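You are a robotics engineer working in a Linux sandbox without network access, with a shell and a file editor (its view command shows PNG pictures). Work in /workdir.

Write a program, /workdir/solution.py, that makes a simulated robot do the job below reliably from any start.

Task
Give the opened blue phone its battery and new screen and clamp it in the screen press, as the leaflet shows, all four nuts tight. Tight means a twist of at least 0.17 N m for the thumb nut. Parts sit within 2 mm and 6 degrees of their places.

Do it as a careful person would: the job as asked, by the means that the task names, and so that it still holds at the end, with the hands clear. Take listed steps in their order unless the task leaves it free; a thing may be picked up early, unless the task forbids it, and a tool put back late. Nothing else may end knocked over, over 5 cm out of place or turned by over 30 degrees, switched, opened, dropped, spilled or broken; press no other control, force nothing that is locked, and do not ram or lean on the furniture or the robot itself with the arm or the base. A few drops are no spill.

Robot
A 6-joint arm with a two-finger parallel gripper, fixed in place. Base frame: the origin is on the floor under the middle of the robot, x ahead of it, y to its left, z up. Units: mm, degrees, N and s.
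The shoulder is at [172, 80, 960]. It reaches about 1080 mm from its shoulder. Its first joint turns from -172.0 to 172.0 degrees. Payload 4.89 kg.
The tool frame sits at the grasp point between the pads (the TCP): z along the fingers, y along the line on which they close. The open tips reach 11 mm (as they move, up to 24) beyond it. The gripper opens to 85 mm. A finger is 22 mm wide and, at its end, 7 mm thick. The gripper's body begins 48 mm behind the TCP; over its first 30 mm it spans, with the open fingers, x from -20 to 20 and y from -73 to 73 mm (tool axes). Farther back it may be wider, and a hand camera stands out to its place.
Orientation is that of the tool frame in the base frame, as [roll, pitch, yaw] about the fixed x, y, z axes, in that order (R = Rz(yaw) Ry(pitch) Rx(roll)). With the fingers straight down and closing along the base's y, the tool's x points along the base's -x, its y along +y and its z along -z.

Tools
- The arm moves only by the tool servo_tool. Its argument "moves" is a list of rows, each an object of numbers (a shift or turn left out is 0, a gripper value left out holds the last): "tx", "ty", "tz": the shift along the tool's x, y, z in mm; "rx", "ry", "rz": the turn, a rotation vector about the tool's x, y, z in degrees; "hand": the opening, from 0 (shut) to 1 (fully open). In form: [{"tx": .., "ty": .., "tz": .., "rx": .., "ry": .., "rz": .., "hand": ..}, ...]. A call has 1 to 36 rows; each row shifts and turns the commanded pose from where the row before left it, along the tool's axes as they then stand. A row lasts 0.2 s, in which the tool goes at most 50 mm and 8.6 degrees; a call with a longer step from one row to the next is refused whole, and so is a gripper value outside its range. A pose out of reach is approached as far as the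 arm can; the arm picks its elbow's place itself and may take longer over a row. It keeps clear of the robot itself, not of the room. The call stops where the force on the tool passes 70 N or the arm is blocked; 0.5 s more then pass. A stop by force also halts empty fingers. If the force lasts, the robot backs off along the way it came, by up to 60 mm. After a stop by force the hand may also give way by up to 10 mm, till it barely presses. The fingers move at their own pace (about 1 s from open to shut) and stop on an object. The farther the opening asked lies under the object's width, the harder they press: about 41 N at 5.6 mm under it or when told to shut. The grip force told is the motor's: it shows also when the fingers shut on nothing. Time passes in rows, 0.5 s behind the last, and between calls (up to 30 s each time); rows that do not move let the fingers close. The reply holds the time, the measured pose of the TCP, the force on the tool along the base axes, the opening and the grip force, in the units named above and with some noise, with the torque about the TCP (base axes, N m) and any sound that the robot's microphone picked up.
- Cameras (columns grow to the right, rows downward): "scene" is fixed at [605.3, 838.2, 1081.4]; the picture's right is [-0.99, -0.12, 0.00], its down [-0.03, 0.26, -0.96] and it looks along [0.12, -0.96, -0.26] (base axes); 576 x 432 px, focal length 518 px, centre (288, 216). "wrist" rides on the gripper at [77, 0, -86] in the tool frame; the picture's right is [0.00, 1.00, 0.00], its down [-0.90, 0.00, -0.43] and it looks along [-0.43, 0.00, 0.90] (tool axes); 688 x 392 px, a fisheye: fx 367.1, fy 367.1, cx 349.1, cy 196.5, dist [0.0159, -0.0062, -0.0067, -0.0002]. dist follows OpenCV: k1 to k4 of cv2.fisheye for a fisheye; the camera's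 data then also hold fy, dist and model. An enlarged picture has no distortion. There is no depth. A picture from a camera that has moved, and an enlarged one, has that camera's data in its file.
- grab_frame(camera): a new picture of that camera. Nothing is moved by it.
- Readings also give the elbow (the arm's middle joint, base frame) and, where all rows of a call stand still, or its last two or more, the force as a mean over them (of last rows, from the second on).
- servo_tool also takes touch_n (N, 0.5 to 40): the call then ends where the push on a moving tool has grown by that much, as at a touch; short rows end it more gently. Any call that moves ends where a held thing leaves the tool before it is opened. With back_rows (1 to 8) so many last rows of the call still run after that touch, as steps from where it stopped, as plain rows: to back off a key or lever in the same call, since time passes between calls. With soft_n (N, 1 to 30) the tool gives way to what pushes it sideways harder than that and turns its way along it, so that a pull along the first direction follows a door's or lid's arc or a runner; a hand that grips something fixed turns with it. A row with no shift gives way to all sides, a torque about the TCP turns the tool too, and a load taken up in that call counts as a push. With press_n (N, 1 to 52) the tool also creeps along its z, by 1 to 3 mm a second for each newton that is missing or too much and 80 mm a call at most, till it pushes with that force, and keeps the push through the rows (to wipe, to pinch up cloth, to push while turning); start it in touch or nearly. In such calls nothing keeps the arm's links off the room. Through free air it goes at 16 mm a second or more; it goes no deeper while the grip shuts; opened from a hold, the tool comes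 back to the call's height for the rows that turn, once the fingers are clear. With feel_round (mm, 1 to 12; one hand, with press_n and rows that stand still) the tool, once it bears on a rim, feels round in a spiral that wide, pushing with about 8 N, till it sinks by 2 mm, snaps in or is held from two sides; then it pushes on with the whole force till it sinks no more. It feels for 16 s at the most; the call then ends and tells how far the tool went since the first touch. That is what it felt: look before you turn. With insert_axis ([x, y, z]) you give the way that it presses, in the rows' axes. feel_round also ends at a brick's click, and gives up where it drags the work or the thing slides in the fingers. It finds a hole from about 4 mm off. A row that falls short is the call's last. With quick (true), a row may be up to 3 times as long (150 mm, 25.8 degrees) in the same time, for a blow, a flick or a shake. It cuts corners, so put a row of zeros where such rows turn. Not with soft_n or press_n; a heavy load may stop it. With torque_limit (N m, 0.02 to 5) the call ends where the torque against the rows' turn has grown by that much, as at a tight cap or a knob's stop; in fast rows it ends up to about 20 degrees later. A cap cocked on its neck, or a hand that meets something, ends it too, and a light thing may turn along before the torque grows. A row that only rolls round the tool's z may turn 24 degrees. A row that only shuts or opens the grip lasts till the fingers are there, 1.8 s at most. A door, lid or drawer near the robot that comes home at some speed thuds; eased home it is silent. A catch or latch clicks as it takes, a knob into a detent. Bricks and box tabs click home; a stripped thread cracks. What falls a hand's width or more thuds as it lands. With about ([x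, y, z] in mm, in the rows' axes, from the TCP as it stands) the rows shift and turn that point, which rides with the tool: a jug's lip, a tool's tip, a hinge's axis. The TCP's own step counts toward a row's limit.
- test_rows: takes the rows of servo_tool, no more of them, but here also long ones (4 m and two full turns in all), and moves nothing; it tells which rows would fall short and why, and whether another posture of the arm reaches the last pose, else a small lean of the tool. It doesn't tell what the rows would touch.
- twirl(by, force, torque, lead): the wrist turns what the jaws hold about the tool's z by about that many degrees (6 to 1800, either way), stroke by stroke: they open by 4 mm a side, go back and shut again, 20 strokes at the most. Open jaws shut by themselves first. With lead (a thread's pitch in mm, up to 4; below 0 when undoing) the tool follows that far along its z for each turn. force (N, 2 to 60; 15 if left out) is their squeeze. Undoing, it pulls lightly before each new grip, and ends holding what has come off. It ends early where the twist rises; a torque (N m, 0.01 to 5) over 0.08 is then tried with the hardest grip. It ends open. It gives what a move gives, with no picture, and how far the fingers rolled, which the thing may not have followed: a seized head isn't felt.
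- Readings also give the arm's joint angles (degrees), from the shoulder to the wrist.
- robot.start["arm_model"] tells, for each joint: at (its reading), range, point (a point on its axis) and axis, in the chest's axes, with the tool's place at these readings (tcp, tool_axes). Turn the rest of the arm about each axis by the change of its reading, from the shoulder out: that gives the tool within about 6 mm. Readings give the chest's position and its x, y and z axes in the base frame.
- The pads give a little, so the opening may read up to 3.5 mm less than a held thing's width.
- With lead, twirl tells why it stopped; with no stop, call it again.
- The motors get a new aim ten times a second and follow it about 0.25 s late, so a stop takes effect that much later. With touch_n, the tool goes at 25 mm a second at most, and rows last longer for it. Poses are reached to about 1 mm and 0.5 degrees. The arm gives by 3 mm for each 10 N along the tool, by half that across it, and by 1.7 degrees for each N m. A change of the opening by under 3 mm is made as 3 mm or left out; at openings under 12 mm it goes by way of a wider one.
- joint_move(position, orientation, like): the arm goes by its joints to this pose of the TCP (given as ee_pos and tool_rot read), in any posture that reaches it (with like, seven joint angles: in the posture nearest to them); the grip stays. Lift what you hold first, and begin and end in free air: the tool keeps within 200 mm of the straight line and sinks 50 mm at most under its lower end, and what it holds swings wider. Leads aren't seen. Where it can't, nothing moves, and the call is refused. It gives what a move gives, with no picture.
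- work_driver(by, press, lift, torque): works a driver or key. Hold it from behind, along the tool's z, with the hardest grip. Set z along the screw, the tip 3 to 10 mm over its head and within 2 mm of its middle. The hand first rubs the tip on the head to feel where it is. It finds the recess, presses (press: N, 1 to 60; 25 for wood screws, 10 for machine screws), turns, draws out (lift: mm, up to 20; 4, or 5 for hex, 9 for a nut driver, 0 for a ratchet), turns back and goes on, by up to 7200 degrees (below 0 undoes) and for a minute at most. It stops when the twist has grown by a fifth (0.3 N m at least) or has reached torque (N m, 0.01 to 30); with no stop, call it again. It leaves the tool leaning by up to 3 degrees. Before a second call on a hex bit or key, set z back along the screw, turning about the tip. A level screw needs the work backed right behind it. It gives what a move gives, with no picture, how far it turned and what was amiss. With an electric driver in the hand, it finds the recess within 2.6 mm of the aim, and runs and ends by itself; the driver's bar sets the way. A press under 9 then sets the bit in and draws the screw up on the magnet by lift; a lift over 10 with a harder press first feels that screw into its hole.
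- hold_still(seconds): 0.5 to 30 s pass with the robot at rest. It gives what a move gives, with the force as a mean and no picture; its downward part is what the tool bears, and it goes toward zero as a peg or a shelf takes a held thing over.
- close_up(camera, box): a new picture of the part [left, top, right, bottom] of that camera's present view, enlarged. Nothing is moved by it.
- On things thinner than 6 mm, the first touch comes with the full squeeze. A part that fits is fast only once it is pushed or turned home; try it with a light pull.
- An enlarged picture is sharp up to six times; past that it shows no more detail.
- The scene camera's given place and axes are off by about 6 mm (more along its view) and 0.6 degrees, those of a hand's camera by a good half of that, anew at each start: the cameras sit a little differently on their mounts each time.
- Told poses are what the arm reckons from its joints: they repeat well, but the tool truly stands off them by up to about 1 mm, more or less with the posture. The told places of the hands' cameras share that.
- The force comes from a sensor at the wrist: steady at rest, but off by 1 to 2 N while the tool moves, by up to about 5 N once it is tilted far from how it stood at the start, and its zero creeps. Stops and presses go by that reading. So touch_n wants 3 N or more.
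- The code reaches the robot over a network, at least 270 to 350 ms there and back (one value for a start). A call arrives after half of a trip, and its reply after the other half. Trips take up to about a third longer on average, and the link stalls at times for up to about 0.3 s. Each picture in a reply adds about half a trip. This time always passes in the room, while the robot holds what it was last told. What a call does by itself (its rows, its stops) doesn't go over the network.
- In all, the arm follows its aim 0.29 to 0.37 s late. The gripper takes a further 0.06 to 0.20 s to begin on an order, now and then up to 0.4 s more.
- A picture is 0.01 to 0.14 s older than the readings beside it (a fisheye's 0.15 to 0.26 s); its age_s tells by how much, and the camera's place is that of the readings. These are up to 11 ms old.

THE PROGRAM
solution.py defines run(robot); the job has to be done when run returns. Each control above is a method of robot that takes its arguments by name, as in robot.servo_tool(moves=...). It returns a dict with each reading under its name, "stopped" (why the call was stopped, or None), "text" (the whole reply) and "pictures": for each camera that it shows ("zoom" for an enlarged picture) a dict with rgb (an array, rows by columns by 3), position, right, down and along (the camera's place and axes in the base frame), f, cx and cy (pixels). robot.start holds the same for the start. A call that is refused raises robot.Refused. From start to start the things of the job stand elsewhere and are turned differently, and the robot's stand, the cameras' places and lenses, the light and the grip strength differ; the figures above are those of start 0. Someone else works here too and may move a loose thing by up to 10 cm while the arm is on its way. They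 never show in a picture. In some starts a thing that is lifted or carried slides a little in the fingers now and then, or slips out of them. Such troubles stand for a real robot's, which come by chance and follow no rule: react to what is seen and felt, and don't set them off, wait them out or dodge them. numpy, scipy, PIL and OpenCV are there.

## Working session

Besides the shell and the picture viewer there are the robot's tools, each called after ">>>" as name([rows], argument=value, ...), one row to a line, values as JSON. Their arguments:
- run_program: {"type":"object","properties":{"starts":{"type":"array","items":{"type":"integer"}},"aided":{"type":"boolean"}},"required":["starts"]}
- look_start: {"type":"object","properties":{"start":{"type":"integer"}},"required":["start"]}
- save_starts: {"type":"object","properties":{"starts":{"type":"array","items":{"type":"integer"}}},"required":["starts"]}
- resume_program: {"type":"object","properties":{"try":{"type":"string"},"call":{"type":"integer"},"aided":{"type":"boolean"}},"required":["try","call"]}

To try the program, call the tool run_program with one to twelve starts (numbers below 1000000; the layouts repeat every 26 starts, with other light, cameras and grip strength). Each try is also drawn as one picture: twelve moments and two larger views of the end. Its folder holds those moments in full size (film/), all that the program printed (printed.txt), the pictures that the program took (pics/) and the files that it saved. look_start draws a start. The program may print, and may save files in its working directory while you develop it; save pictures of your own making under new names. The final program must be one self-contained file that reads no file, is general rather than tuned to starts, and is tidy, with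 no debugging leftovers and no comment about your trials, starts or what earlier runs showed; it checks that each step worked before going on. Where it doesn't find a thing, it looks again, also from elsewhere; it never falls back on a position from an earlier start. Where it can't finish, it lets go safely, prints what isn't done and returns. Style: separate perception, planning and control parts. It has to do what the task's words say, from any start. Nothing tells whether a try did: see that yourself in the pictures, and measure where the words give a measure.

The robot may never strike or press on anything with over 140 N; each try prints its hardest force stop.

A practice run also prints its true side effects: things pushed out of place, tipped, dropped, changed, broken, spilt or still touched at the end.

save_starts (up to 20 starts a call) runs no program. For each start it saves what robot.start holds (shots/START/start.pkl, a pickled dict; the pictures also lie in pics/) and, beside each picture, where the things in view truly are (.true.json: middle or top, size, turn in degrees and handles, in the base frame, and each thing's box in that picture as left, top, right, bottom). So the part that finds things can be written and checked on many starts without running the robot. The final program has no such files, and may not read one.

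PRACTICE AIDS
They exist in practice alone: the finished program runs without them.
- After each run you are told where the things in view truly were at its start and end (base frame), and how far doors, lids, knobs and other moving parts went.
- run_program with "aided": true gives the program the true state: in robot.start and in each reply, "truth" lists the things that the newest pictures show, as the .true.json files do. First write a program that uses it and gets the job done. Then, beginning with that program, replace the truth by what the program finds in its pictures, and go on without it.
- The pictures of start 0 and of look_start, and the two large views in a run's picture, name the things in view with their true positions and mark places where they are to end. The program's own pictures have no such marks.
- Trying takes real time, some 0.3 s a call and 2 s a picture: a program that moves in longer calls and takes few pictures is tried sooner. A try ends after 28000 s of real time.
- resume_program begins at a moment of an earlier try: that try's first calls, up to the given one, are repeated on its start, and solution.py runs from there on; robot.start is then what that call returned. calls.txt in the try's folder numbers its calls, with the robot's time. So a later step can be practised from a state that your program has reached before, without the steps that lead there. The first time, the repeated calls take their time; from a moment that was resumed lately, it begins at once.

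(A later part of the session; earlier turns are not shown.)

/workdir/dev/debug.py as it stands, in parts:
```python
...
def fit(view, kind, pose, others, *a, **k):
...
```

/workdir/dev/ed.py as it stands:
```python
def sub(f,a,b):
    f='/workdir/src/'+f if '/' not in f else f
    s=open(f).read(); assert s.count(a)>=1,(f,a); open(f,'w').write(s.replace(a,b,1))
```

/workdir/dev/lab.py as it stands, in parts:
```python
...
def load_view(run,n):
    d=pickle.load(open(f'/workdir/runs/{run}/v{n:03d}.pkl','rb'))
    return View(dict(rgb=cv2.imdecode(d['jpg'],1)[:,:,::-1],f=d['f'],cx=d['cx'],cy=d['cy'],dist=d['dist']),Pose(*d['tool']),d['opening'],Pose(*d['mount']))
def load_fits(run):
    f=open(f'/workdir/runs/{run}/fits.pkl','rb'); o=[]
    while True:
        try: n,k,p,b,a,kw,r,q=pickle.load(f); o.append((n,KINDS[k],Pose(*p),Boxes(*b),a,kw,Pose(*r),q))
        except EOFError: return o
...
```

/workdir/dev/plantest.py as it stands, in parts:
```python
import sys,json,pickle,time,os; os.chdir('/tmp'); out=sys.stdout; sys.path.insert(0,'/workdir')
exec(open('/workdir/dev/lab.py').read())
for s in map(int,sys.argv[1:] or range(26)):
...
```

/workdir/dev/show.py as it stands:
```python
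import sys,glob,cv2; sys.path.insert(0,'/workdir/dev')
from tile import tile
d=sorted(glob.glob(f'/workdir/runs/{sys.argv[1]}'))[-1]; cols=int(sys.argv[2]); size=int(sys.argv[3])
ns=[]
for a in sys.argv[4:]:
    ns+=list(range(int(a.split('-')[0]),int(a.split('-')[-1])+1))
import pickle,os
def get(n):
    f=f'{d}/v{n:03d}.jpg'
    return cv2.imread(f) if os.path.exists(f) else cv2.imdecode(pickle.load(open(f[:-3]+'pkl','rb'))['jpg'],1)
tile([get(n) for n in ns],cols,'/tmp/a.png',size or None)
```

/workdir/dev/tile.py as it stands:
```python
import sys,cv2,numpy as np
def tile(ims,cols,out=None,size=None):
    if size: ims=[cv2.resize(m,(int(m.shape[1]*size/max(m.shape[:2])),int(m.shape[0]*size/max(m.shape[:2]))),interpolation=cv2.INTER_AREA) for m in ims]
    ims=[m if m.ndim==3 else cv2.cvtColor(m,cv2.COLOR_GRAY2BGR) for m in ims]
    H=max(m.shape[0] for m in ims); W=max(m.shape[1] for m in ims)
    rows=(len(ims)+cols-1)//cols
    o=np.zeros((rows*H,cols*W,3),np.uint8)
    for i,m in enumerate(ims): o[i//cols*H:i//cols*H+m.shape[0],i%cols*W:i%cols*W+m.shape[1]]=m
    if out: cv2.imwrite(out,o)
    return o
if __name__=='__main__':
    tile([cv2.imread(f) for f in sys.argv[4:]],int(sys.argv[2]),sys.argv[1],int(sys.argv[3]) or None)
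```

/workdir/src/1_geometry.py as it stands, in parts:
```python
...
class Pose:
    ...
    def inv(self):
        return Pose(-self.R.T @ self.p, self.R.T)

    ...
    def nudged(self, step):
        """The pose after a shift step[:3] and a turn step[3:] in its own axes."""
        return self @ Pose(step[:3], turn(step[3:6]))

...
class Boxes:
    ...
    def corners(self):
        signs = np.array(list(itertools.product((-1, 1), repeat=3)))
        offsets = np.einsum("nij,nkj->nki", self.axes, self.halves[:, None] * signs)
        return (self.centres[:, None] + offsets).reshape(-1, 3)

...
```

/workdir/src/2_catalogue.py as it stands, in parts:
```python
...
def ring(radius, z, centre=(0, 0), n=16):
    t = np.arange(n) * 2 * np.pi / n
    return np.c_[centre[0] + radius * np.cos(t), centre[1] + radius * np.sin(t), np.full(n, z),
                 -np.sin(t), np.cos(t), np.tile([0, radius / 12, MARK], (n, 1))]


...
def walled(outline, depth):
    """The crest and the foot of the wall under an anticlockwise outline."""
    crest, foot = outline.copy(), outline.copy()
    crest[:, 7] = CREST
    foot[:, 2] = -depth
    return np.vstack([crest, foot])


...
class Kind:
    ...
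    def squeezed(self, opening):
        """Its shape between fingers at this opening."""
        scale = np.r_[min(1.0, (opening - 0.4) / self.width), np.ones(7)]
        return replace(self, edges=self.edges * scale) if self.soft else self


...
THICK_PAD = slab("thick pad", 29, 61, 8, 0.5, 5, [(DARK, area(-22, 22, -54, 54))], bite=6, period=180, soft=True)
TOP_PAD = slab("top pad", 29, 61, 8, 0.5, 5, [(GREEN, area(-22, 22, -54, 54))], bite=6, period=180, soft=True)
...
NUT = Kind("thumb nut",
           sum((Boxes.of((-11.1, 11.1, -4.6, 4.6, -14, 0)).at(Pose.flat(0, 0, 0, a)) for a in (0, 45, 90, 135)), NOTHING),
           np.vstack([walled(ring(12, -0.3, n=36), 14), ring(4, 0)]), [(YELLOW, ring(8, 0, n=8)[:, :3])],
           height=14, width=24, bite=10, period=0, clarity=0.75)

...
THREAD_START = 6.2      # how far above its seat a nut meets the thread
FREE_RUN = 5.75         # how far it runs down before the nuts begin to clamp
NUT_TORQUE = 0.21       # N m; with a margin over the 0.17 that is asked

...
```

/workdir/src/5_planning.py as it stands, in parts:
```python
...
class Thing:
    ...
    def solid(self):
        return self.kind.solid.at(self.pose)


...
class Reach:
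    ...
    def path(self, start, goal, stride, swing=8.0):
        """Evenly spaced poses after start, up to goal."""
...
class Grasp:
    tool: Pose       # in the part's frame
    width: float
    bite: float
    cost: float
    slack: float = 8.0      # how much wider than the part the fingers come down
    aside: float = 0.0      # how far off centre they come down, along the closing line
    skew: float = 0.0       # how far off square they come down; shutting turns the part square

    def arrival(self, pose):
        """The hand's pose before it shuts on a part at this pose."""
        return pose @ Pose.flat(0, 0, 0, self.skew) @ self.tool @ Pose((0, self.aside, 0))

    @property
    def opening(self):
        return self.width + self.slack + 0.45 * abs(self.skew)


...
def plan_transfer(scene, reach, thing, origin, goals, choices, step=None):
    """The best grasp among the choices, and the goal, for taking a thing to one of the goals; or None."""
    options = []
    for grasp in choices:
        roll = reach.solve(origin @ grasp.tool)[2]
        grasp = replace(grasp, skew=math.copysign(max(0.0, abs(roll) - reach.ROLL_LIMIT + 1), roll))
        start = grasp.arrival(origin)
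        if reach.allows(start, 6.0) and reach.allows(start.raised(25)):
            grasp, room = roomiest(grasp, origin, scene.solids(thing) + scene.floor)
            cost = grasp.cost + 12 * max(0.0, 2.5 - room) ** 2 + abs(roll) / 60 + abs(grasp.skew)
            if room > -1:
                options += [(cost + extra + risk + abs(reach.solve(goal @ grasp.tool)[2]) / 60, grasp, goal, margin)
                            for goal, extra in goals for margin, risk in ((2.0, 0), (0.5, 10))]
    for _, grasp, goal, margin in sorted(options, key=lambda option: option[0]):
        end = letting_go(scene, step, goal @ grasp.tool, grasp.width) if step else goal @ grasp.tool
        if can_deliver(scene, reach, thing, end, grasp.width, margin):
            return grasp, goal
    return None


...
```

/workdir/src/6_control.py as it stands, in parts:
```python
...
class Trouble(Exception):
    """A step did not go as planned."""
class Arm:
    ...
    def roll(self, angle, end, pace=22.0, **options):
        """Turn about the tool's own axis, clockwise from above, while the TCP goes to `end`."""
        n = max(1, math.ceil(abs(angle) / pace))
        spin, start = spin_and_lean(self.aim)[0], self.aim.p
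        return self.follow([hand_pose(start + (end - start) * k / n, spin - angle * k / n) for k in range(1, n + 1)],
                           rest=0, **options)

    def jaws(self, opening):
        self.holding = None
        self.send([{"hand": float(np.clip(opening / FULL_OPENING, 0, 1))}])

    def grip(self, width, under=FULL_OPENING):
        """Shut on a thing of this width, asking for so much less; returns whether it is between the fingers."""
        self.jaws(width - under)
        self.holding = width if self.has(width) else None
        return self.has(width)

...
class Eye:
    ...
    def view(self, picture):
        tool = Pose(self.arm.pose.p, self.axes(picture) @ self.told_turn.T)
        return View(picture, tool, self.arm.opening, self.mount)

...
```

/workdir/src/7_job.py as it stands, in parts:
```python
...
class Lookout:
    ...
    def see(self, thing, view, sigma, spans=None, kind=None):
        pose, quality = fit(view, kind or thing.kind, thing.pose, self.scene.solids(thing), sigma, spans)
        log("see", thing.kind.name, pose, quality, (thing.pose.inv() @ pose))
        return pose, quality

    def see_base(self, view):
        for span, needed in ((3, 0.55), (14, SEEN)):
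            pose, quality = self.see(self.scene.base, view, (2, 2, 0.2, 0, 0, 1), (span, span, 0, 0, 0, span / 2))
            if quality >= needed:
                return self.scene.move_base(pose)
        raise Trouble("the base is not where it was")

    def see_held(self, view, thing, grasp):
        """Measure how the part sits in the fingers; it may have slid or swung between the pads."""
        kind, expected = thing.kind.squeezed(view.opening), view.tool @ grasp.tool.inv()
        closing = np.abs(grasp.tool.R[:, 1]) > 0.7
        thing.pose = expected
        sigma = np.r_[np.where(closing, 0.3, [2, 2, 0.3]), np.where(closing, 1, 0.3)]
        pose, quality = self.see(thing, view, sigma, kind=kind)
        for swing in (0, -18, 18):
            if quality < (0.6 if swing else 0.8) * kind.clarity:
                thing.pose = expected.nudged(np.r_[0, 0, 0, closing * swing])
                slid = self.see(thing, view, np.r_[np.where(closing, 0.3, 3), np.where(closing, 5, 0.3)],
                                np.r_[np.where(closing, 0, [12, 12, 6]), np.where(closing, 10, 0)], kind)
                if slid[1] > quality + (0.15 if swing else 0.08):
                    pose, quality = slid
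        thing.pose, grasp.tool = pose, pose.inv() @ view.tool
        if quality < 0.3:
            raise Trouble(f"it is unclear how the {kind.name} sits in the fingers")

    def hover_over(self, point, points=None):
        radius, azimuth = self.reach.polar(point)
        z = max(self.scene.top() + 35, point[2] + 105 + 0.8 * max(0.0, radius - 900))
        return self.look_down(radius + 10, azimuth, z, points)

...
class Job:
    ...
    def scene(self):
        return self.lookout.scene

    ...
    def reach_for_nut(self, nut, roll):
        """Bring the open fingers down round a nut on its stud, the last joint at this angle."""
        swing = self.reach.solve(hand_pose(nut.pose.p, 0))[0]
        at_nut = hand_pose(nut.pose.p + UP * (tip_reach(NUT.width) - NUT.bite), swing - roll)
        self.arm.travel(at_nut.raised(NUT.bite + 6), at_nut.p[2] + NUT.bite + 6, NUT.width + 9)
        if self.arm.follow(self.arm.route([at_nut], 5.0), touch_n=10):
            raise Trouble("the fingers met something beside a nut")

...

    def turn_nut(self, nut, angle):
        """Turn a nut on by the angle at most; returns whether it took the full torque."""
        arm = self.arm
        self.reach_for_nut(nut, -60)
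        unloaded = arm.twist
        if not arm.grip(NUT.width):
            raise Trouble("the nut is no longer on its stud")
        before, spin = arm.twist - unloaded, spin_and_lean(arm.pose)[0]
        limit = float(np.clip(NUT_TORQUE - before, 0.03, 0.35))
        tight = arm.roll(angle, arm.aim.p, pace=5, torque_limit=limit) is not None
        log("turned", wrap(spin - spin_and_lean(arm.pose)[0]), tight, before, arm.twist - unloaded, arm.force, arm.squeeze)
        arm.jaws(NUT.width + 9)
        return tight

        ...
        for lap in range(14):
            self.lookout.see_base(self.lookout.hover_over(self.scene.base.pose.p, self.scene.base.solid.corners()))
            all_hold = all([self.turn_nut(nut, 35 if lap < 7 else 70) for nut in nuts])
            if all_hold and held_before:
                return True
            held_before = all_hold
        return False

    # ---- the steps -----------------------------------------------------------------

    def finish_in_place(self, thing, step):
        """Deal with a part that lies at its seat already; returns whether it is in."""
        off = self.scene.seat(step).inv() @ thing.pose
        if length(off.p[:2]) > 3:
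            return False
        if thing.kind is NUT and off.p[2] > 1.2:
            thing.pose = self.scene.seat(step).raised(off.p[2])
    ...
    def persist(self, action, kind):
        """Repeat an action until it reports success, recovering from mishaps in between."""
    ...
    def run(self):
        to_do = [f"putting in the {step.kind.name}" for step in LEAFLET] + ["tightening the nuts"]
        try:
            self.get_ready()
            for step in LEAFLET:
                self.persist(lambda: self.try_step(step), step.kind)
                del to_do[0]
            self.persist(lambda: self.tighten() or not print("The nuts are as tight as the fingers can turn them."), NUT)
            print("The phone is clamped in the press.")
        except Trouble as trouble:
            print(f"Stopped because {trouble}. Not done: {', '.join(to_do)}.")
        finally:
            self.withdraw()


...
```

View /tmp/b.png

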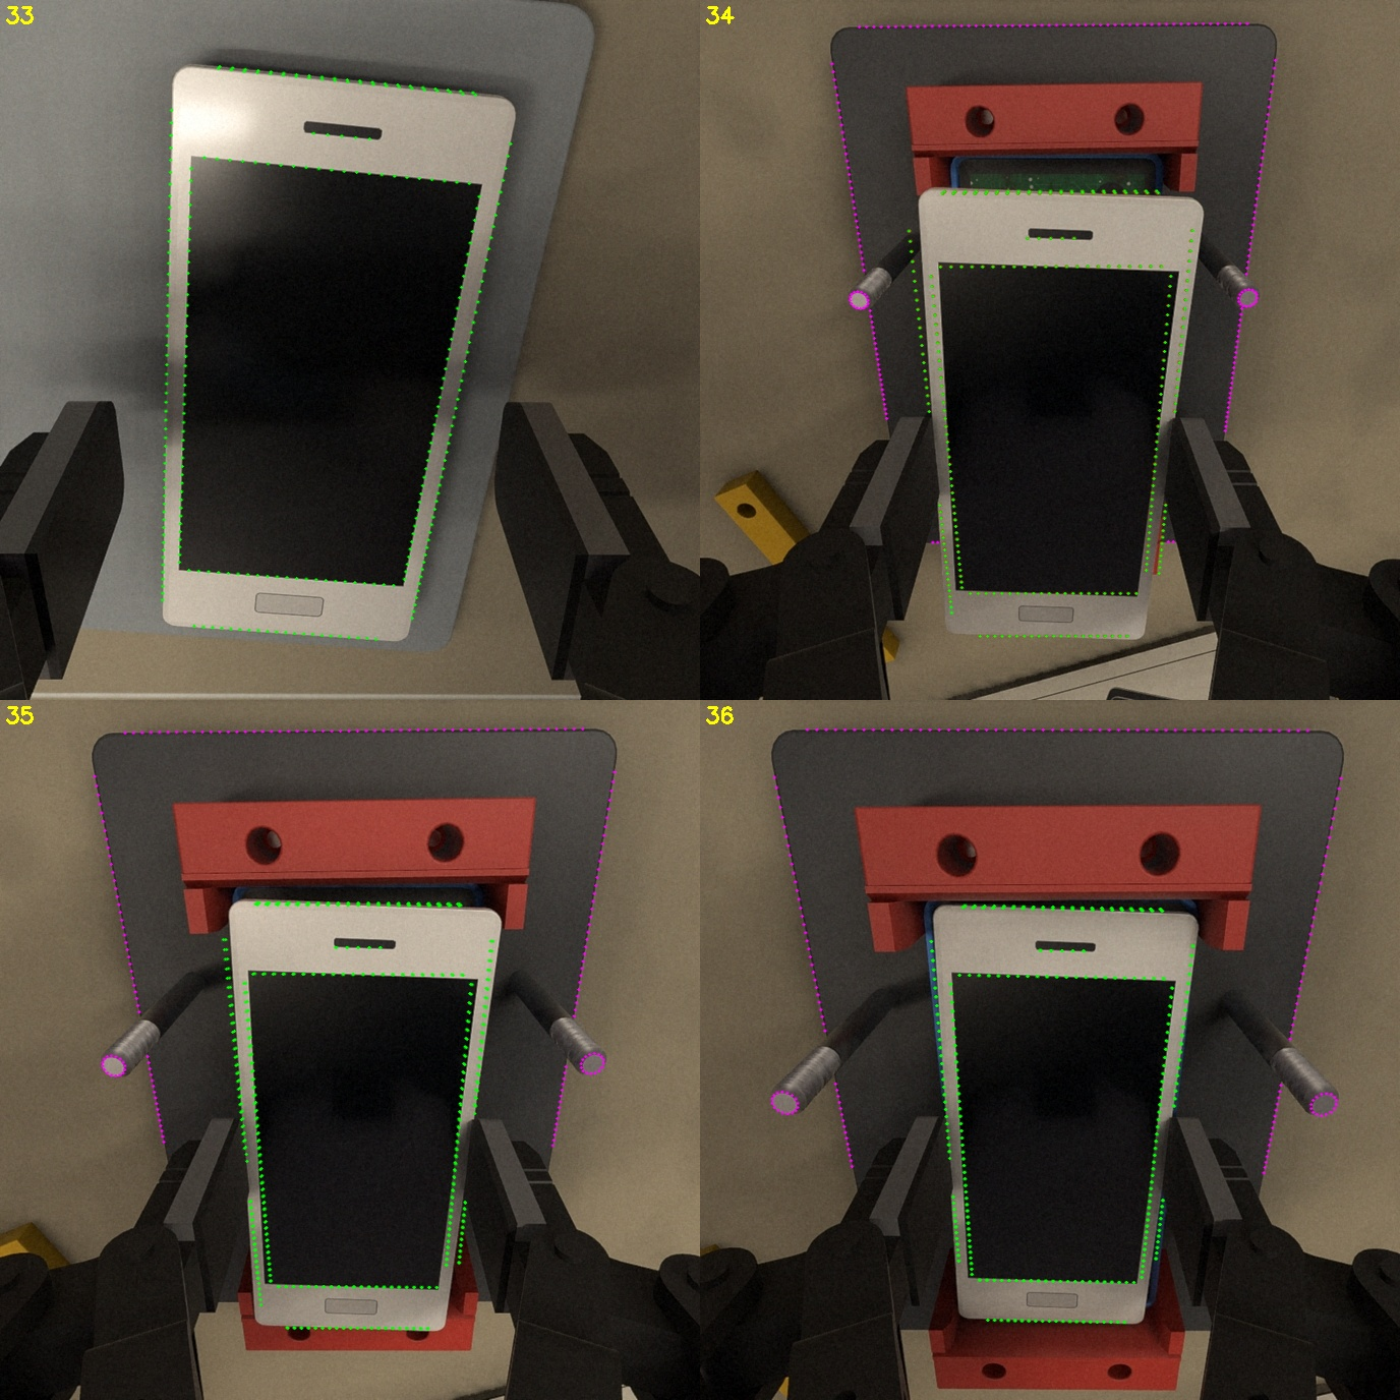

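View /tmp/a.png

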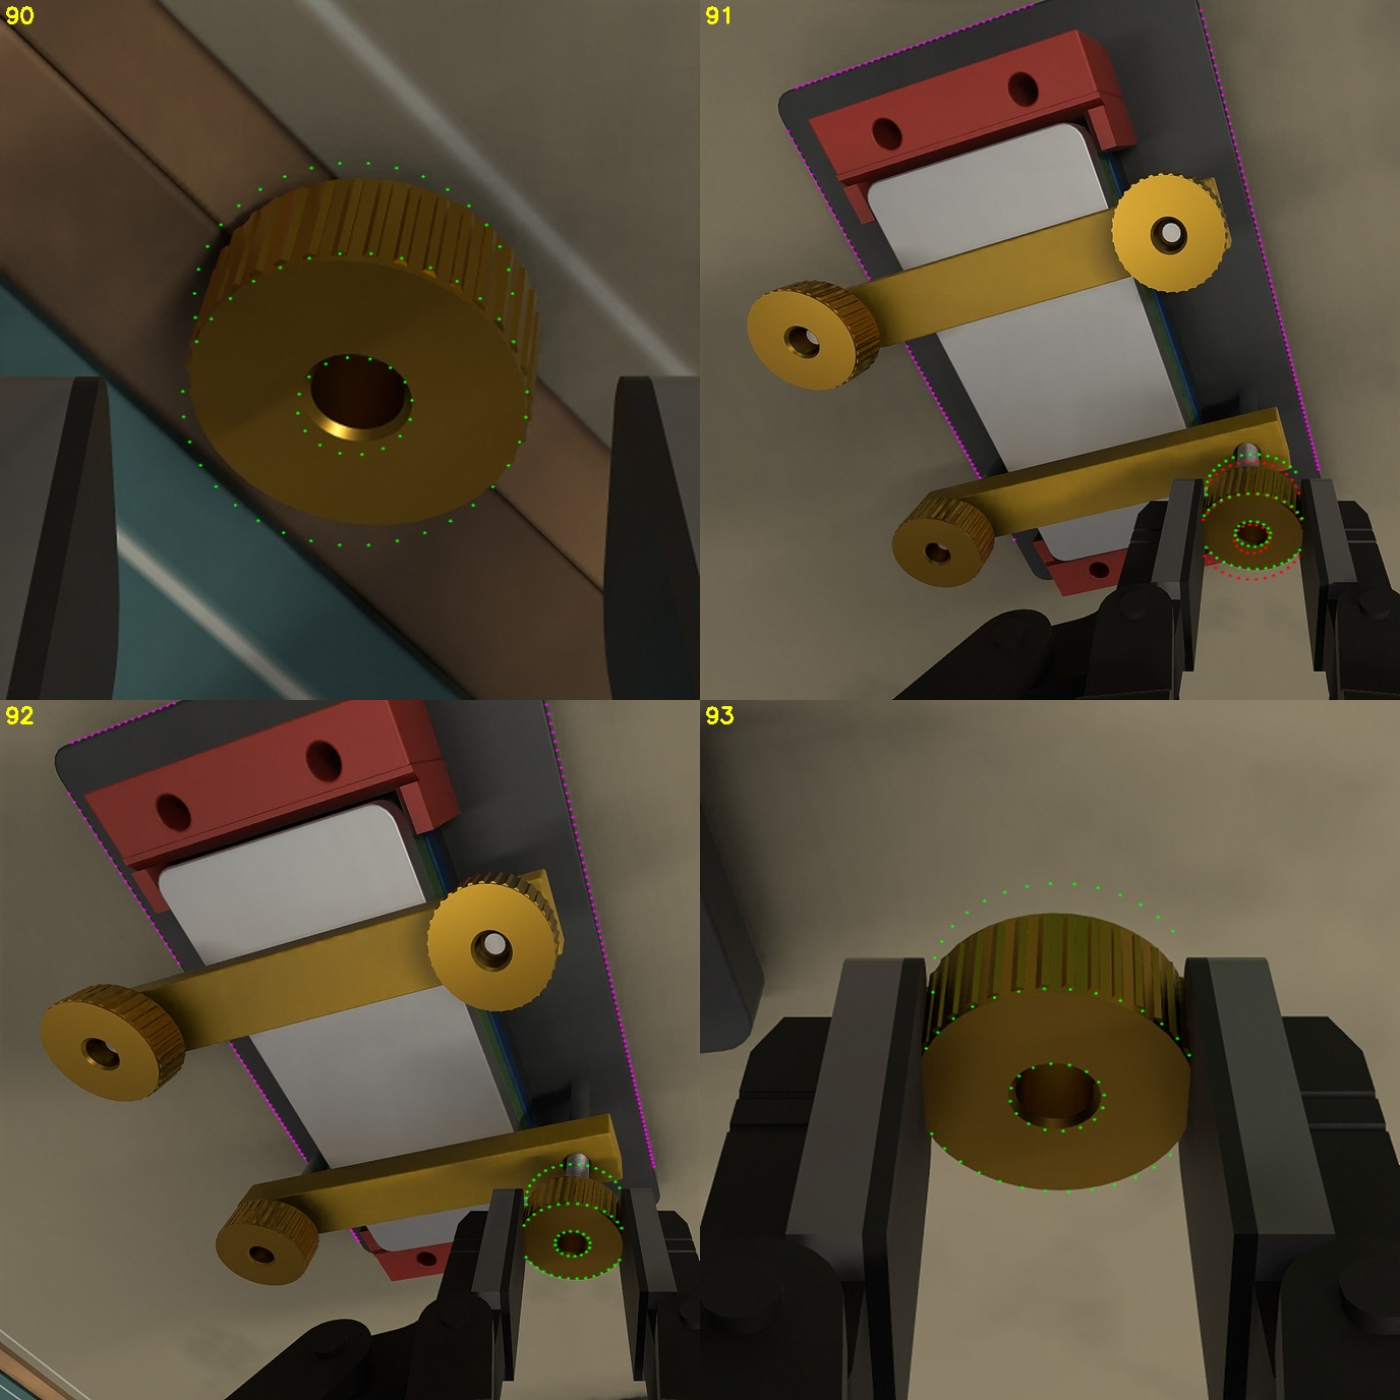

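```bash
cd /workdir; grep "see thumb nut" runs/023_start26/log.txt | cut -c1-160 | head -12; N=$(grep "see thumb nut" runs/023_start26/log.txt | awk '{print substr($2,2)}' | uniq | head -6 | tr '\n' ' '); python dev/show.py 023_start26 3 520 $N; grep -n "plan fit" runs/018_start13/log.txt | cut -c1-200 | head -8
```

```text
[561s] v73 see thumb nut <686.82 -125.18 756.20 r 0.0 0.0 yaw 0.00> 0.81 <1.08 -0.22 -0.00 r 0.0 0.0 yaw 0.00>
[568s] v74 see thumb nut <686.97 -125.22 756.25 r 0.0 0.0 yaw 0.00> 0.76 <0.14 -0.04 0.05 r 0.0 0.0 yaw 0.00>
[576s] v75 see thumb nut <844.90 -98.09 832.12 r -0.0 0.1 yaw -4.60> 0.74 <-0.33 0.06 -0.02 r -0.0 0.0 yaw -0.00>
[578s] v76 see thumb nut <845.71 -97.60 827.92 r -0.0 0.1 yaw -4.62> 0.77 <0.01 -0.01 -0.01 r -0.0 0.0 yaw -0.00>
[656s] v77 see thumb nut <845.18 -97.91 813.68 r 0.0 0.1 yaw -4.69> 0.79 <-0.08 -0.07 0.41 r 0.0 0.1 yaw 0.00>
[656s] v77 see thumb nut <844.97 -97.95 813.28 r 0.0 0.0 yaw -4.69> 0.79 <-0.29 -0.14 0.00 r 0.0 0.0 yaw -0.00>
[662s] v78 see thumb nut <628.42 -312.66 756.21 r 0.0 0.0 yaw 0.00> 0.85 <-0.13 1.40 0.01 r 0.0 0.0 yaw 0.00>
[669s] v79 see thumb nut <629.02 -312.71 756.23 r 0.0 0.0 yaw 0.00> 0.79 <0.59 -0.05 0.01 r 0.0 0.0 yaw 0.00>
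[678s] v80 see thumb nut <788.66 -2.38 837.47 r -0.0 -0.4 yaw 25.29> 0.71 <-0.07 0.04 -0.06 r 0.0 -0.2 yaw -0.00>
[680s] v81 see thumb nut <788.34 -2.18 829.06 r -0.0 -0.5 yaw 25.30> 0.75 <-0.01 0.00 -0.01 r -0.0 -0.2 yaw 0.00>
[765s] v82 see thumb nut <789.16 -2.90 813.92 r 0.1 0.0 yaw 25.38> 0.77 <-0.12 0.09 0.43 r 0.1 0.0 yaw 0.00>
[765s] v82 see thumb nut <788.93 -2.93 813.48 r 0.0 0.0 yaw 25.38> 0.76 <-0.34 0.17 0.00 r 0.0 0.0 yaw -0.00>
3:[57s] plan fit end stop (89.99999999999999, array([0., 0., 0.])) [0.   0.   8.19] 8 0
16:[93s] plan fit end stop (-89.99999999999999, array([0., 0., 0.])) [0.   0.   8.19] 8 0
29:[132s] plan fit thick pad (89.99999999999999, array([0., 0., 0.])) [ 0.   0.  13.2] 8 0
42:[174s] plan fit opened phone (-89.99999999999999, array([0., 0., 0.])) [ 0.   0.  13.2] 8 0
55:[216s] plan fit flat battery (-89.99999999999999, array([0., 0., 0.])) [ 0.    0.   20.23] 8 0
70:[267s] plan fit new screen (-89.99999999999999, array([0., 0., 0.])) [ 0.    0.   17.96] 8 0
88:[319s] plan fit top pad (89.99999999999999, array([0., 0., 0.])) [ 0.   0.  13.2] 8 0
107:[382s] plan fit press plate (-89.99999999999999, array([0., 0., 0.])) [ 0.   0.  13.2] 8 0
```

View /tmp/a.png

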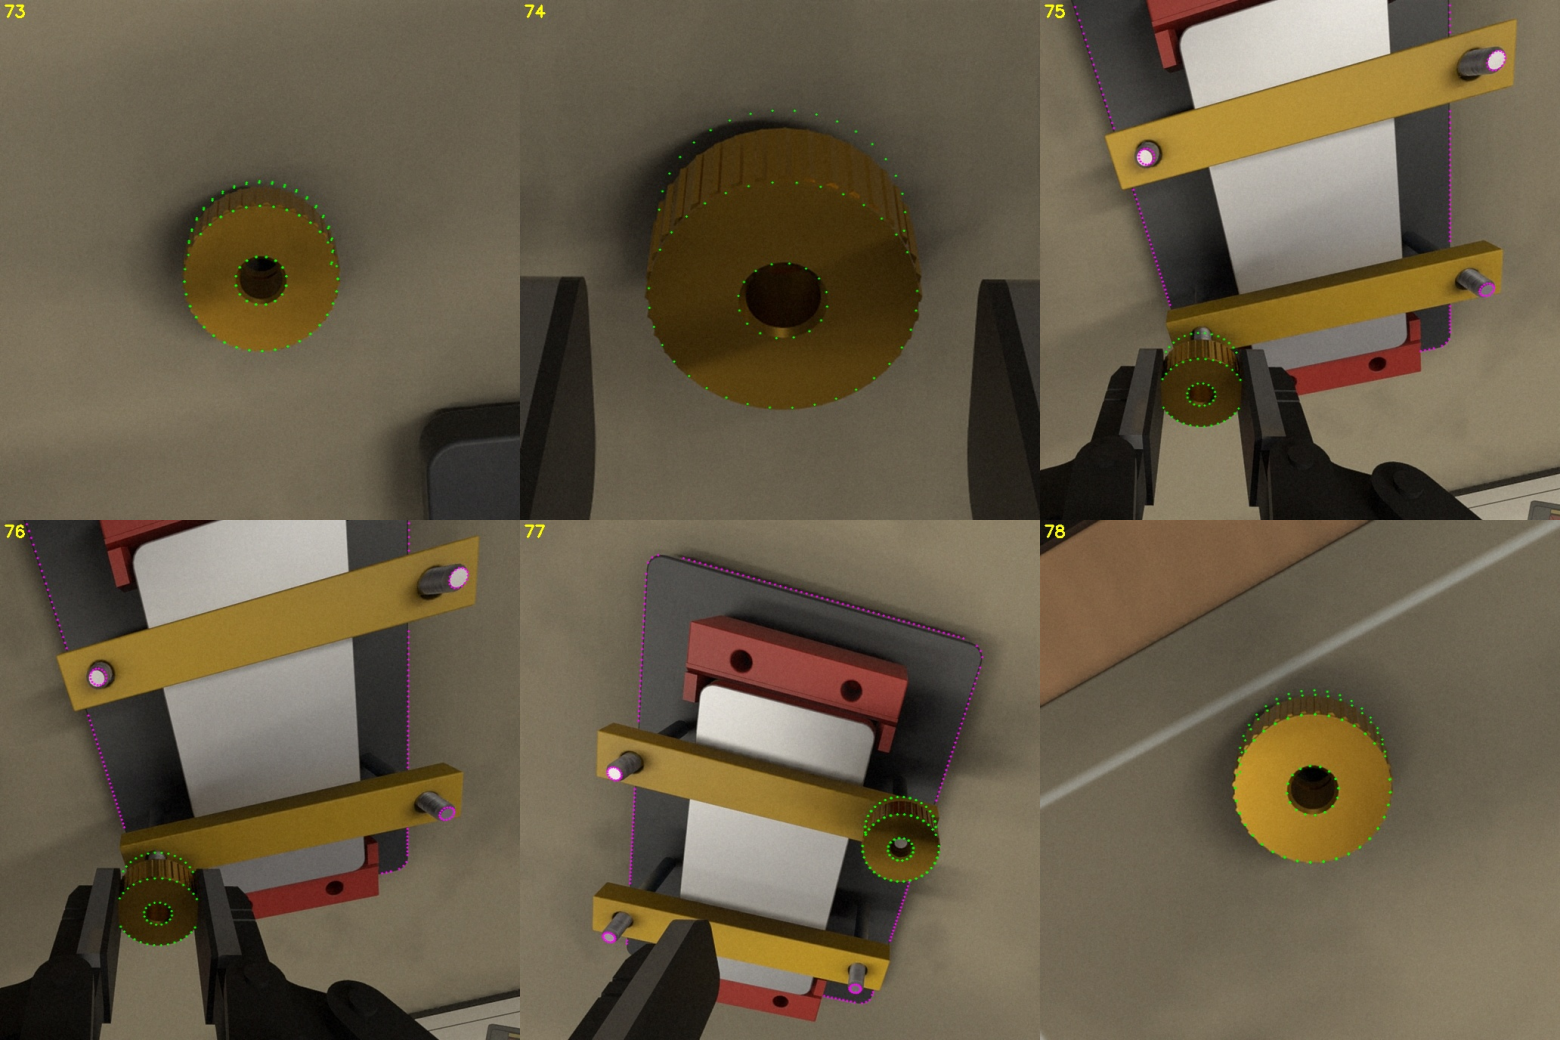

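```bash
cd /workdir; cat > /tmp/t.py <<'EOF'
exec(open('/workdir/dev/lab.py').read())
for run in ('023_start26','023_start41'):
    F=[f for f in load_fits(run) if f[1] is NUT and f[7]>.6 and f[4] and np.array(f[4][0])[2]==0.3]
    seen=set()
    for n,k,p,b,a,kw,r,q in F:
        if n in seen: continue
        seen.add(n); v=load_view(run,n); o=[]
        for d in (9,9.5,10,10.5,11,14):
            K=replace(NUT,edges=np.vstack([walled(ring(12,-.3,n=36),d),ring(4,0)]))
            o.append(round(fit(v,K,r,b,(1,1,.3,0,0,0))[1],2))
        print(run,n,o)
EOF
python /tmp/t.py; python - <<'EOF'
import json,glob
d=json.load(open(glob.glob('/workdir/shots/0/**/*scene*.true.json',recursive=True)[0]))
d=d if isinstance(d,list) else d.get('things',d)
for t in d:
    print({k:v for k,v in t.items()})
EOF
```

```text
023_start26 73 [0.82, 0.86, 0.88, 0.9, 0.89, 0.81]
023_start26 74 [0.75, 0.81, 0.86, 0.87, 0.86, 0.76]
023_start26 75 [0.82, 0.86, 0.89, 0.88, 0.87, 0.73]
023_start26 76 [0.78, 0.81, 0.85, 0.86, 0.85, 0.76]
023_start26 78 [0.86, 0.9, 0.91, 0.92, 0.92, 0.84]
023_start26 79 [0.8, 0.85, 0.89, 0.9, 0.88, 0.79]
023_start26 80 [0.77, 0.84, 0.89, 0.89, 0.84, 0.73]
023_start26 81 [0.78, 0.81, 0.86, 0.86, 0.83, 0.73]
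023_start26 83 [0.81, 0.84, 0.87, 0.88, 0.87, 0.79]
023_start26 84 [0.78, 0.82, 0.87, 0.89, 0.87, 0.78]
023_start26 85 [0.79, 0.84, 0.88, 0.89, 0.86, 0.75]
023_start26 86 [0.79, 0.85, 0.89, 0.89, 0.86, 0.8]
023_start26 88 [0.82, 0.86, 0.87, 0.88, 0.88, 0.8]
023_start26 89 [0.8, 0.85, 0.9, 0.91, 0.88, 0.8]
023_start26 90 [0.79, 0.84, 0.9, 0.9, 0.85, 0.76]
023_start26 91 [0.8, 0.84, 0.89, 0.9, 0.86, 0.79]
023_start41 70 [0.86, 0.89, 0.91, 0.91, 0.91, 0.83]
023_start41 71 [0.79, 0.84, 0.88, 0.9, 0.88, 0.78]
023_start41 72 [0.78, 0.83, 0.86, 0.87, 0.84, 0.75]
023_start41 73 [0.78, 0.84, 0.87, 0.86, 0.83, 0.78]
023_start41 75 [0.81, 0.84, 0.87, 0.89, 0.89, 0.81]
023_start41 76 [0.78, 0.84, 0.88, 0.9, 0.87, 0.77]
023_start41 77 [0.8, 0.85, 0.9, 0.9, 0.85, 0.75]
023_start41 78 [0.79, 0.84, 0.87, 0.87, 0.85, 0.81]
023_start41 80 [0.76, 0.82, 0.86, 0.87, 0.84, 0.76]
023_start41 81 [0.78, 0.8, 0.87, 0.88, 0.85, 0.76]
023_start41 82 [0.82, 0.82, 0.92, 0.93, 0.86, 0.72]
023_start41 83 [0.77, 0.81, 0.83, 0.84, 0.84, 0.8]
023_start41 84 [0.78, 0.79, 0.84, 0.87, 0.86, 0.76]
023_start41 85 [0.78, 0.86, 0.91, 0.91, 0.86, 0.76]
023_start41 86 [0.79, 0.84, 0.88, 0.88, 0.82, 0.77]
023_start41 88 [0.75, 0.81, 0.85, 0.86, 0.82, 0.78]
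023_start41 89 [0.89, 0.89, 0.9, 0.9, 0.89, 0.85]
023_start41 90 [0.93, 0.94, 0.95, 0.96, 0.96, 0.88]
023_start41 91 [0.77, 0.8, 0.83, 0.83, 0.83, 0.75]
023_start41 92 [0.8, 0.84, 0.88, 0.9, 0.88, 0.78]
023_start41 93 [0.79, 0.86, 0.91, 0.93, 0.89, 0.76]
023_start41 94 [0.8, 0.86, 0.89, 0.89, 0.87, 0.79]
{'name': 'press base', 'centre': [818.0, -50.0, 775.0], 'size': [124.0, 184.0, 67.0], 'yaw': -95.0, 'tilt': 0, 'foot_top_z': [742.0, 809.0], 'box': [168, 218, 284, 276]}
{'name': 'end stop', 'centre': [840.0, -169.0, 757.0], 'size': [70.0, 25.0, 30.0], 'yaw': 169.0, 'tilt': 0, 'foot_top_z': [742.0, 772.0], 'box': [212, 223, 249, 244]}
{'name': 'end stop', 'centre': [926.0, -177.0, 757.0], 'size': [70.0, 25.0, 30.0], 'yaw': -101.0, 'tilt': 0, 'foot_top_z': [742.0, 772.0], 'box': [177, 219, 205, 243]}
{'name': 'thick pad', 'centre': [873.0, 68.0, 746.0], 'size': [58.0, 122.0, 8.0], 'yaw': 86.0, 'tilt': 0, 'foot_top_z': [742.0, 750.0], 'box': [136, 270, 219, 294]}
{'name': 'top pad', 'centre': [683.0, 99.0, 746.0], 'size': [58.0, 122.0, 8.0], 'yaw': -101.0, 'tilt': 0, 'foot_top_z': [742.0, 750.0], 'box': [249, 282, 335, 312]}
{'name': 'opened phone', 'centre': [907.0, 158.0, 746.0], 'size': [58.0, 122.0, 8.0], 'yaw': -94.0, 'tilt': 0, 'foot_top_z': [742.0, 750.0], 'box': [88, 290, 182, 319]}
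{'name': 'flat battery', 'centre': [682.0, 290.0, 756.0], 'size': [36.0, 66.0, 4.0], 'yaw': -91.0, 'tilt': 0, 'foot_top_z': [754.0, 758.0], 'box': [245, 345, 305, 368]}
{'name': 'new screen', 'centre': [680.0, 204.0, 755.0], 'size': [54.0, 118.0, 3.0], 'yaw': -91.0, 'tilt': 0, 'foot_top_z': [754.0, 757.0], 'box': [238, 310, 331, 337]}
{'name': 'press plate', 'centre': [889.0, 268.0, 746.0], 'size': [58.0, 122.0, 8.0], 'yaw': -129.0, 'tilt': 0, 'foot_top_z': [742.0, 750.0], 'box': [73, 317, 159, 372]}
{'name': 'clamp bar', 'centre': [841.0, -306.0, 747.0], 'size': [112.0, 16.0, 10.0], 'yaw': -65.0, 'tilt': 0, 'foot_top_z': [742.0, 752.0], 'box': [235, 212, 250, 229]}
{'name': 'clamp bar', 'centre': [907.0, -288.0, 747.0], 'size': [112.0, 16.0, 10.0], 'yaw': 103.0, 'tilt': 0, 'foot_top_z': [742.0, 752.0], 'box': [209, 212, 218, 230]}
{'name': 'thumb nut', 'centre': [629.0, -313.0, 749.0], 'size': [24.0, 24.0, 14.0], 'yaw': 128.0, 'tilt': 0, 'foot_top_z': [742.0, 756.0], 'box': [331, 218, 342, 226]}
{'name': 'thumb nut', 'centre': [731.0, -285.0, 749.0], 'size': [24.0, 24.0, 14.0], 'yaw': 32.0, 'tilt': 0, 'foot_top_z': [742.0, 756.0], 'box': [285, 219, 296, 228]}
{'name': 'thumb nut', 'centre': [687.0, -125.0, 749.0], 'size': [24.0, 24.0, 14.0], 'yaw': 155.0, 'tilt': 0, 'foot_top_z': [742.0, 756.0], 'box': [297, 242, 310, 252]}
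{'name': 'thumb nut', 'centre': [749.0, -213.0, 749.0], 'size': [24.0, 24.0, 14.0], 'yaw': -145.0, 'tilt': 0, 'foot_top_z': [742.0, 756.0], 'box': [272, 228, 284, 237]}
{'name': 'zoom lens', 'centre': [690.0, -554.0, 789.0], 'size': [46.0, 46.0, 94.0], 'yaw': -90.0, 'tilt': 0, 'foot_top_z': [742.0, 836.0], 'box': [308, 165, 326, 201]}
```

```bash
cd /workdir; python - <<'EOF'
import json,glob,numpy as np
K={'press base','end stop','thick pad','top pad','opened phone','flat battery','new screen','press plate','clamp bar','thumb nut'}
for s in range(26):
    T={}
    for f in glob.glob(f'/workdir/shots/{s}/**/*.true.json',recursive=True):
        d=json.load(open(f)); d=d if isinstance(d,list) else d.get('things',d)
        for t in d: T[(t['name'],tuple(t['centre']))]=t
    P=[t for t in T.values() if t['name'] in K]; O=[t for t in T.values() if t['name'] not in K]
    b=[t for t in P if t['name']=='press base'][0]
    print(s,len(P),b['centre'][:2],[(o['name'],o['centre'][:2],o['size'],o['foot_top_z'][1],min((round(float(np.hypot(*(np.array(o['centre'][:2])-p['centre'][:2])))),p['name']) for p in P)) for o in O])
EOF
```

```text
0 15 [818.0, -50.0] [('zoom lens', [690.0, -554.0], [46.0, 46.0, 94.0], 836.0, (249, 'thumb nut'))]
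1 15 [746.0, -206.0] [('air nozzle', [730.0, 400.0], [22.0, 22.0, 34.0], 947.0, (293, 'press plate'))]
2 15 [783.0, -90.0] []
3 15 [819.0, 96.0] [('parts board', [653.0, 382.0], [156.0, 146.0, 12.0], 754.0, (38, 'new screen'))]
4 15 [656.0, -58.0] [('zoom lens', [590.0, -554.0], [46.0, 46.0, 94.0], 836.0, (247, 'clamp bar'))]
5 15 [816.0, -100.0] [('parts board', [651.0, 171.0], [156.0, 146.0, 12.0], 754.0, (38, 'new screen'))]
6 15 [851.0, -138.0] []
7 15 [552.0, -548.0] []
8 15 [876.0, -162.0] [('parts board', [756.0, 112.0], [156.0, 146.0, 12.0], 754.0, (38, 'new screen'))]
9 15 [853.0, -94.0] [('parts board', [687.0, 114.0], [156.0, 146.0, 12.0], 754.0, (38, 'new screen'))]
10 15 [865.0, -84.0] [('parts board', [700.0, 247.0], [156.0, 146.0, 12.0], 754.0, (38, 'new screen'))]
11 15 [838.0, -201.0] []
12 15 [877.0, -116.0] []
13 15 [808.0, -216.0] [('zoom lens', [640.0, -704.0], [46.0, 46.0, 94.0], 836.0, (216, 'thumb nut'))]
14 15 [824.0, -152.0] []
15 15 [858.0, -194.0] [('parts board', [678.0, 51.0], [156.0, 146.0, 12.0], 754.0, (38, 'new screen'))]
16 15 [763.0, -95.0] []
17 15 [840.0, 104.0] []
18 15 [900.0, -112.0] []
19 15 [872.0, -153.0] [('zoom lens', [690.0, -654.0], [46.0, 46.0, 94.0], 836.0, (186, 'clamp bar'))]
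20 15 [809.0, -109.0] [('parts board', [638.0, 140.0], [156.0, 146.0, 12.0], 754.0, (38, 'new screen'))]
21 15 [792.0, -256.0] [('parts board', [665.0, 40.0], [156.0, 146.0, 12.0], 754.0, (38, 'new screen'))]
22 15 [830.0, -105.0] [('parts board', [711.0, 179.0], [156.0, 146.0, 12.0], 754.0, (38, 'new screen'))]
23 15 [819.0, -148.0] []
24 15 [837.0, -189.0] []
25 15 [841.0, -48.0] [('air nozzle', [830.0, 550.0], [22.0, 22.0, 34.0], 947.0, (308, 'flat battery'))]
```

```bash
cd /workdir; cat > /tmp/e.py <<'EOF'
import sys; sys.path.insert(0,'/workdir/dev')
from ed import sub
sub('2_catalogue.py','walled(ring(12, -0.3, n=36), 14), ring(4, 0)]','walled(ring(12, -0.3, n=36), 10.3), ring(4, 0)]')
sub('2_catalogue.py','period=0, clarity=0.75)','period=0, clarity=0.87)')
sub('2_catalogue.py','FREE_RUN = 5.75 ','FREE_RUN = 5.85 ')
sub('2_catalogue.py','NUT_TORQUE = 0.21       # N m; with a margin over the 0.17 that is asked','''TIGHT = 0.17            # N m
TWIST_MARGIN = 0.06     # N m; covers the sensor's error, and what a nut loses as the others are drawn down''')
sub('5_planning.py','''        grasp = replace(grasp, skew=math.copysign(max(0.0, abs(roll) - reach.ROLL_LIMIT + 1), roll))
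''','''        if thing.kind.period == 360:
            grasp = replace(grasp, skew=math.copysign(max(0.0, abs(roll) - reach.ROLL_LIMIT + 1), roll))
''')
sub('5_planning.py','abs(roll) / 60 + abs(grasp.skew)','abs(roll) / 60 + 3 * abs(grasp.skew)')
sub('5_planning.py','they come down; shutting turns the part square','they come down, where the last joint can turn no further')
s=open('/workdir/src/7_job.py').read()
a=s.index('    def see_held('); b=s.index('    def hover_over(')
s=s[:a]+'''    def see_held(self, view, thing, grasp):
        """Measure how the part sits in the fingers; it may be askew, or have slid or swung between the pads."""
        kind, expected = thing.kind.squeezed(view.opening), view.tool @ grasp.tool.inv()
        closing = np.abs(grasp.tool.R[:, 1]) > 0.7
        steady = np.r_[np.where(closing, 0.3, [2, 2, 0.3]), np.where(closing, 1, 0.3)], None
        askew = steady[0] + [0, 0, 0, 0, 0, 2], np.r_[np.where(closing, 1, [4, 4, 0]), 0, 0, 5 + abs(grasp.skew)]
        slid = (np.r_[np.where(closing, 0.3, 3), np.where(closing, 5, 0.3)],
                np.r_[np.where(closing, 0, [12, 12, 6]), np.where(closing, 10, 0)])
        pose, quality = expected, -1.0
        for swing, freedom in ((0, steady), (0, askew), (0, slid), (-18, slid), (18, slid)):
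            if quality < (0.6 if swing else 0.8) * kind.clarity:
                thing.pose = expected.nudged(np.r_[0, 0, 0, closing * swing])
                trial = self.see(thing, view, *freedom, kind)
                if trial[1] > quality + (0.15 if swing else 0.08):
                    pose, quality = trial
        thing.pose, grasp.tool = pose, pose.inv() @ view.tool
        if quality < 0.3:
            raise Trouble(f"it is unclear how the {kind.name} sits in the fingers")

'''+s[b:]
a=s.index('    def turn_nut('); b=s.index('    # ---- the steps')
s=s[:a]+'''    def turn_nut(self, nut, wanted, last_twist):
        """Turn a nut on a little, in steps that shrink as it nears the wanted twist; returns the twist and angle."""
        arm = self.arm
        self.reach_for_nut(nut, -60)
        unloaded = arm.twist
        if not arm.grip(NUT.width):
            raise Trouble("the nut is no longer on its stud")
        twist = angle = 0.0
        while twist < wanted and angle < 33:
            step = float(np.clip((wanted - max(twist, last_twist)) / 0.012, 4, 18))
            arm.roll(step, arm.aim.p)
            twist, angle = max(twist, arm.twist - unloaded), angle + step
            log("  turn", step, arm.twist - unloaded, arm.force)
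        log("turned", angle, twist, arm.squeeze)
        arm.jaws(NUT.width + 9)
        return twist, angle

    def tighten(self):
        """Go round the nuts crosswise, so that the bars stay level, until all are tight and stay so."""
        nuts = [thing for thing in self.scene.fitted if thing.kind is NUT]
        twists, tight_laps = np.zeros(len(nuts)), 0
        for lap in range(20):
            # Fingers that slip on the knurl show less than the nut holds, so the margin shrinks in the end.
            wanted = TIGHT + TWIST_MARGIN / (1 + lap // 8)
            self.lookout.see_base(self.lookout.hover_over(self.scene.base.pose.p, self.scene.base.solid.corners()))
            twists, angles = np.array([self.turn_nut(nut, wanted, twist) for nut, twist in zip(nuts, twists)]).T
            tight_laps = tight_laps + 1 if twists.min() >= wanted else 0
            if tight_laps >= (2 if angles.max() < 9 else 3):
                return True
        return twists.min() >= TIGHT

'''+s[b:]
s=s.replace('''self.persist(lambda: self.tighten() or not print("The nuts are as tight as the fingers can turn them."), NUT)''','self.persist(self.tighten, NUT)')
open('/workdir/src/7_job.py','w').write(s)
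EOF
python /tmp/e.py; cat > /tmp/t.py <<'EOF'
exec(open('/workdir/dev/lab.py').read())
def log(*a): print('   ',*a)
class L(Lookout):
    def __init__(s,b): s.scene=type('S',(),dict(solids=lambda self,t:b))()
for run,n in (('018_start13',34),('018_start13',35),('018_start6',91)):
    f=[f for f in load_fits(run) if f[0]==n][0]; v=load_view(run,n)
    th=Thing(f[1],f[2]); g=Grasp(f[2].inv()@v.tool,50,2,0)
    L(f[3]).see_held(v,th,g)
F=[f for f in load_fits('023_start26') if f[1] in (THICK_PAD,TOP_PAD) and f[7]<.6 and f[2].p[2]>790]
print([(f[0],round(f[7],2)) for f in F][:8])
f=F[0]; v=load_view('023_start26',f[0]); th=Thing(f[1],f[2]); g=Grasp(f[2].inv()@v.tool,50,2,0,skew=7); L(f[3]).see_held(v,th,g)
EOF
python /tmp/t.py; python dev/plantest.py | tail -30
```

```text
    see new screen <808.50 -216.11 825.58 r -0.1 0.1 yaw 65.87> 0.38995784927628957 <0.25 -0.07 -0.00 r -0.1 -0.1 yaw -0.31>
    see new screen <808.56 -216.34 825.44 r -0.2 0.0 yaw 63.72> 0.9383820594738673 <0.06 -0.22 -0.15 r -0.3 -0.1 yaw -2.46>
    see new screen <808.77 -215.42 793.05 r -0.1 -0.1 yaw 65.38> 0.4588996594105742 <0.29 -0.09 -0.03 r -0.1 -0.1 yaw -0.52>
    see new screen <808.67 -215.75 792.96 r -0.2 -0.0 yaw 63.76> 0.9438914564020064 <-0.05 -0.13 -0.11 r -0.3 -0.1 yaw -2.14>
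    see thumb nut <883.48 -92.27 835.95 r -0.1 -0.2 yaw -120.79> 0.5003227839758067 <0.05 -0.59 -0.01 r -0.0 0.0 yaw -0.00>
    see thumb nut <881.72 -91.31 835.96 r -0.1 -0.1 yaw -120.79> 0.5595349609732068 <0.13 -2.60 -0.00 r -0.1 0.0 yaw -0.00>
    see thumb nut <885.70 -93.46 832.00 r -4.5 7.7 yaw -120.79> 0.7355652846671248 <-0.08 1.91 -3.98 r -7.5 0.0 yaw -0.00>
[(24, 0.3), (24, 0.35), (24, 0.43), (24, 0.42), (25, 0.27), (25, 0.3), (25, 0.47), (25, 0.52)]
    see thick pad <818.14 -50.61 831.57 r 0.3 -0.3 yaw -94.60> 0.30660509512314865 <-0.08 -0.21 -0.03 r 0.2 0.0 yaw 0.01>
    see thick pad <817.80 -52.14 831.37 r -0.3 0.1 yaw -102.00> 0.7821799405717605 <1.47 -0.42 -0.23 r -0.4 -0.1 yaw -7.39>
0 0s pad(room 1.5 w58 l0 b6)
1 0s pad(room 2.1 w58 l0 b6)
2 1s stop P32w70 | bar P0w16
3 0s 
4 0s 
5 1s bar P-12w16
6 3s bar H-16 P-8w16 | bar H48 P24w16 | nut P-4w24
7 0s 
8 1s bar H20 P-8w16
9 2s stop P-12w16 | plat P0w58 | nut P-4w24
10 2s stop P-8w70 | nut P-4w24
11 4s stop P36w70 | pad P-4w58 | plat P0w58 | nut P-4w24 | nut P20w24
12 4s phon P-4w58 | plat P-8w58 | nut P-12w24 | nut P16w24
13 3s plat P-12w58 | nut P-4w24 | nut P-12w24
14 3s bar H40 P-24w16 | nut P-4w24 | nut P-12w24
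15 3s stop P-8w70 | pad(room -0.8 w58 l0 b6) | plat P-8w58 | nut P-12w24 | nut P20w24
16 2s bar P20w16 | nut P-4w24
17 0s pad(room 0.0 w58 l0 b6)
18 3s stop(room 4.0 w70 l0 b16) | stop P36w16 | plat P-8w58 | nut P-12w24 | nut P16w24
19 1s stop P20w16
20 2s nut P-8w24
21 3s stop P20w16 | nut P-12w24 | nut P-12w24
22 2s stop P-4w16 | stop P24w70 | pad P0w58 | plat P-8w58 | bar P-4w16
23 1s stop P-8w16 | nut P24w24
24 2s stop P-8w16 | pad P0w58 | bar P-4w16
25 1s bar P16w16
```

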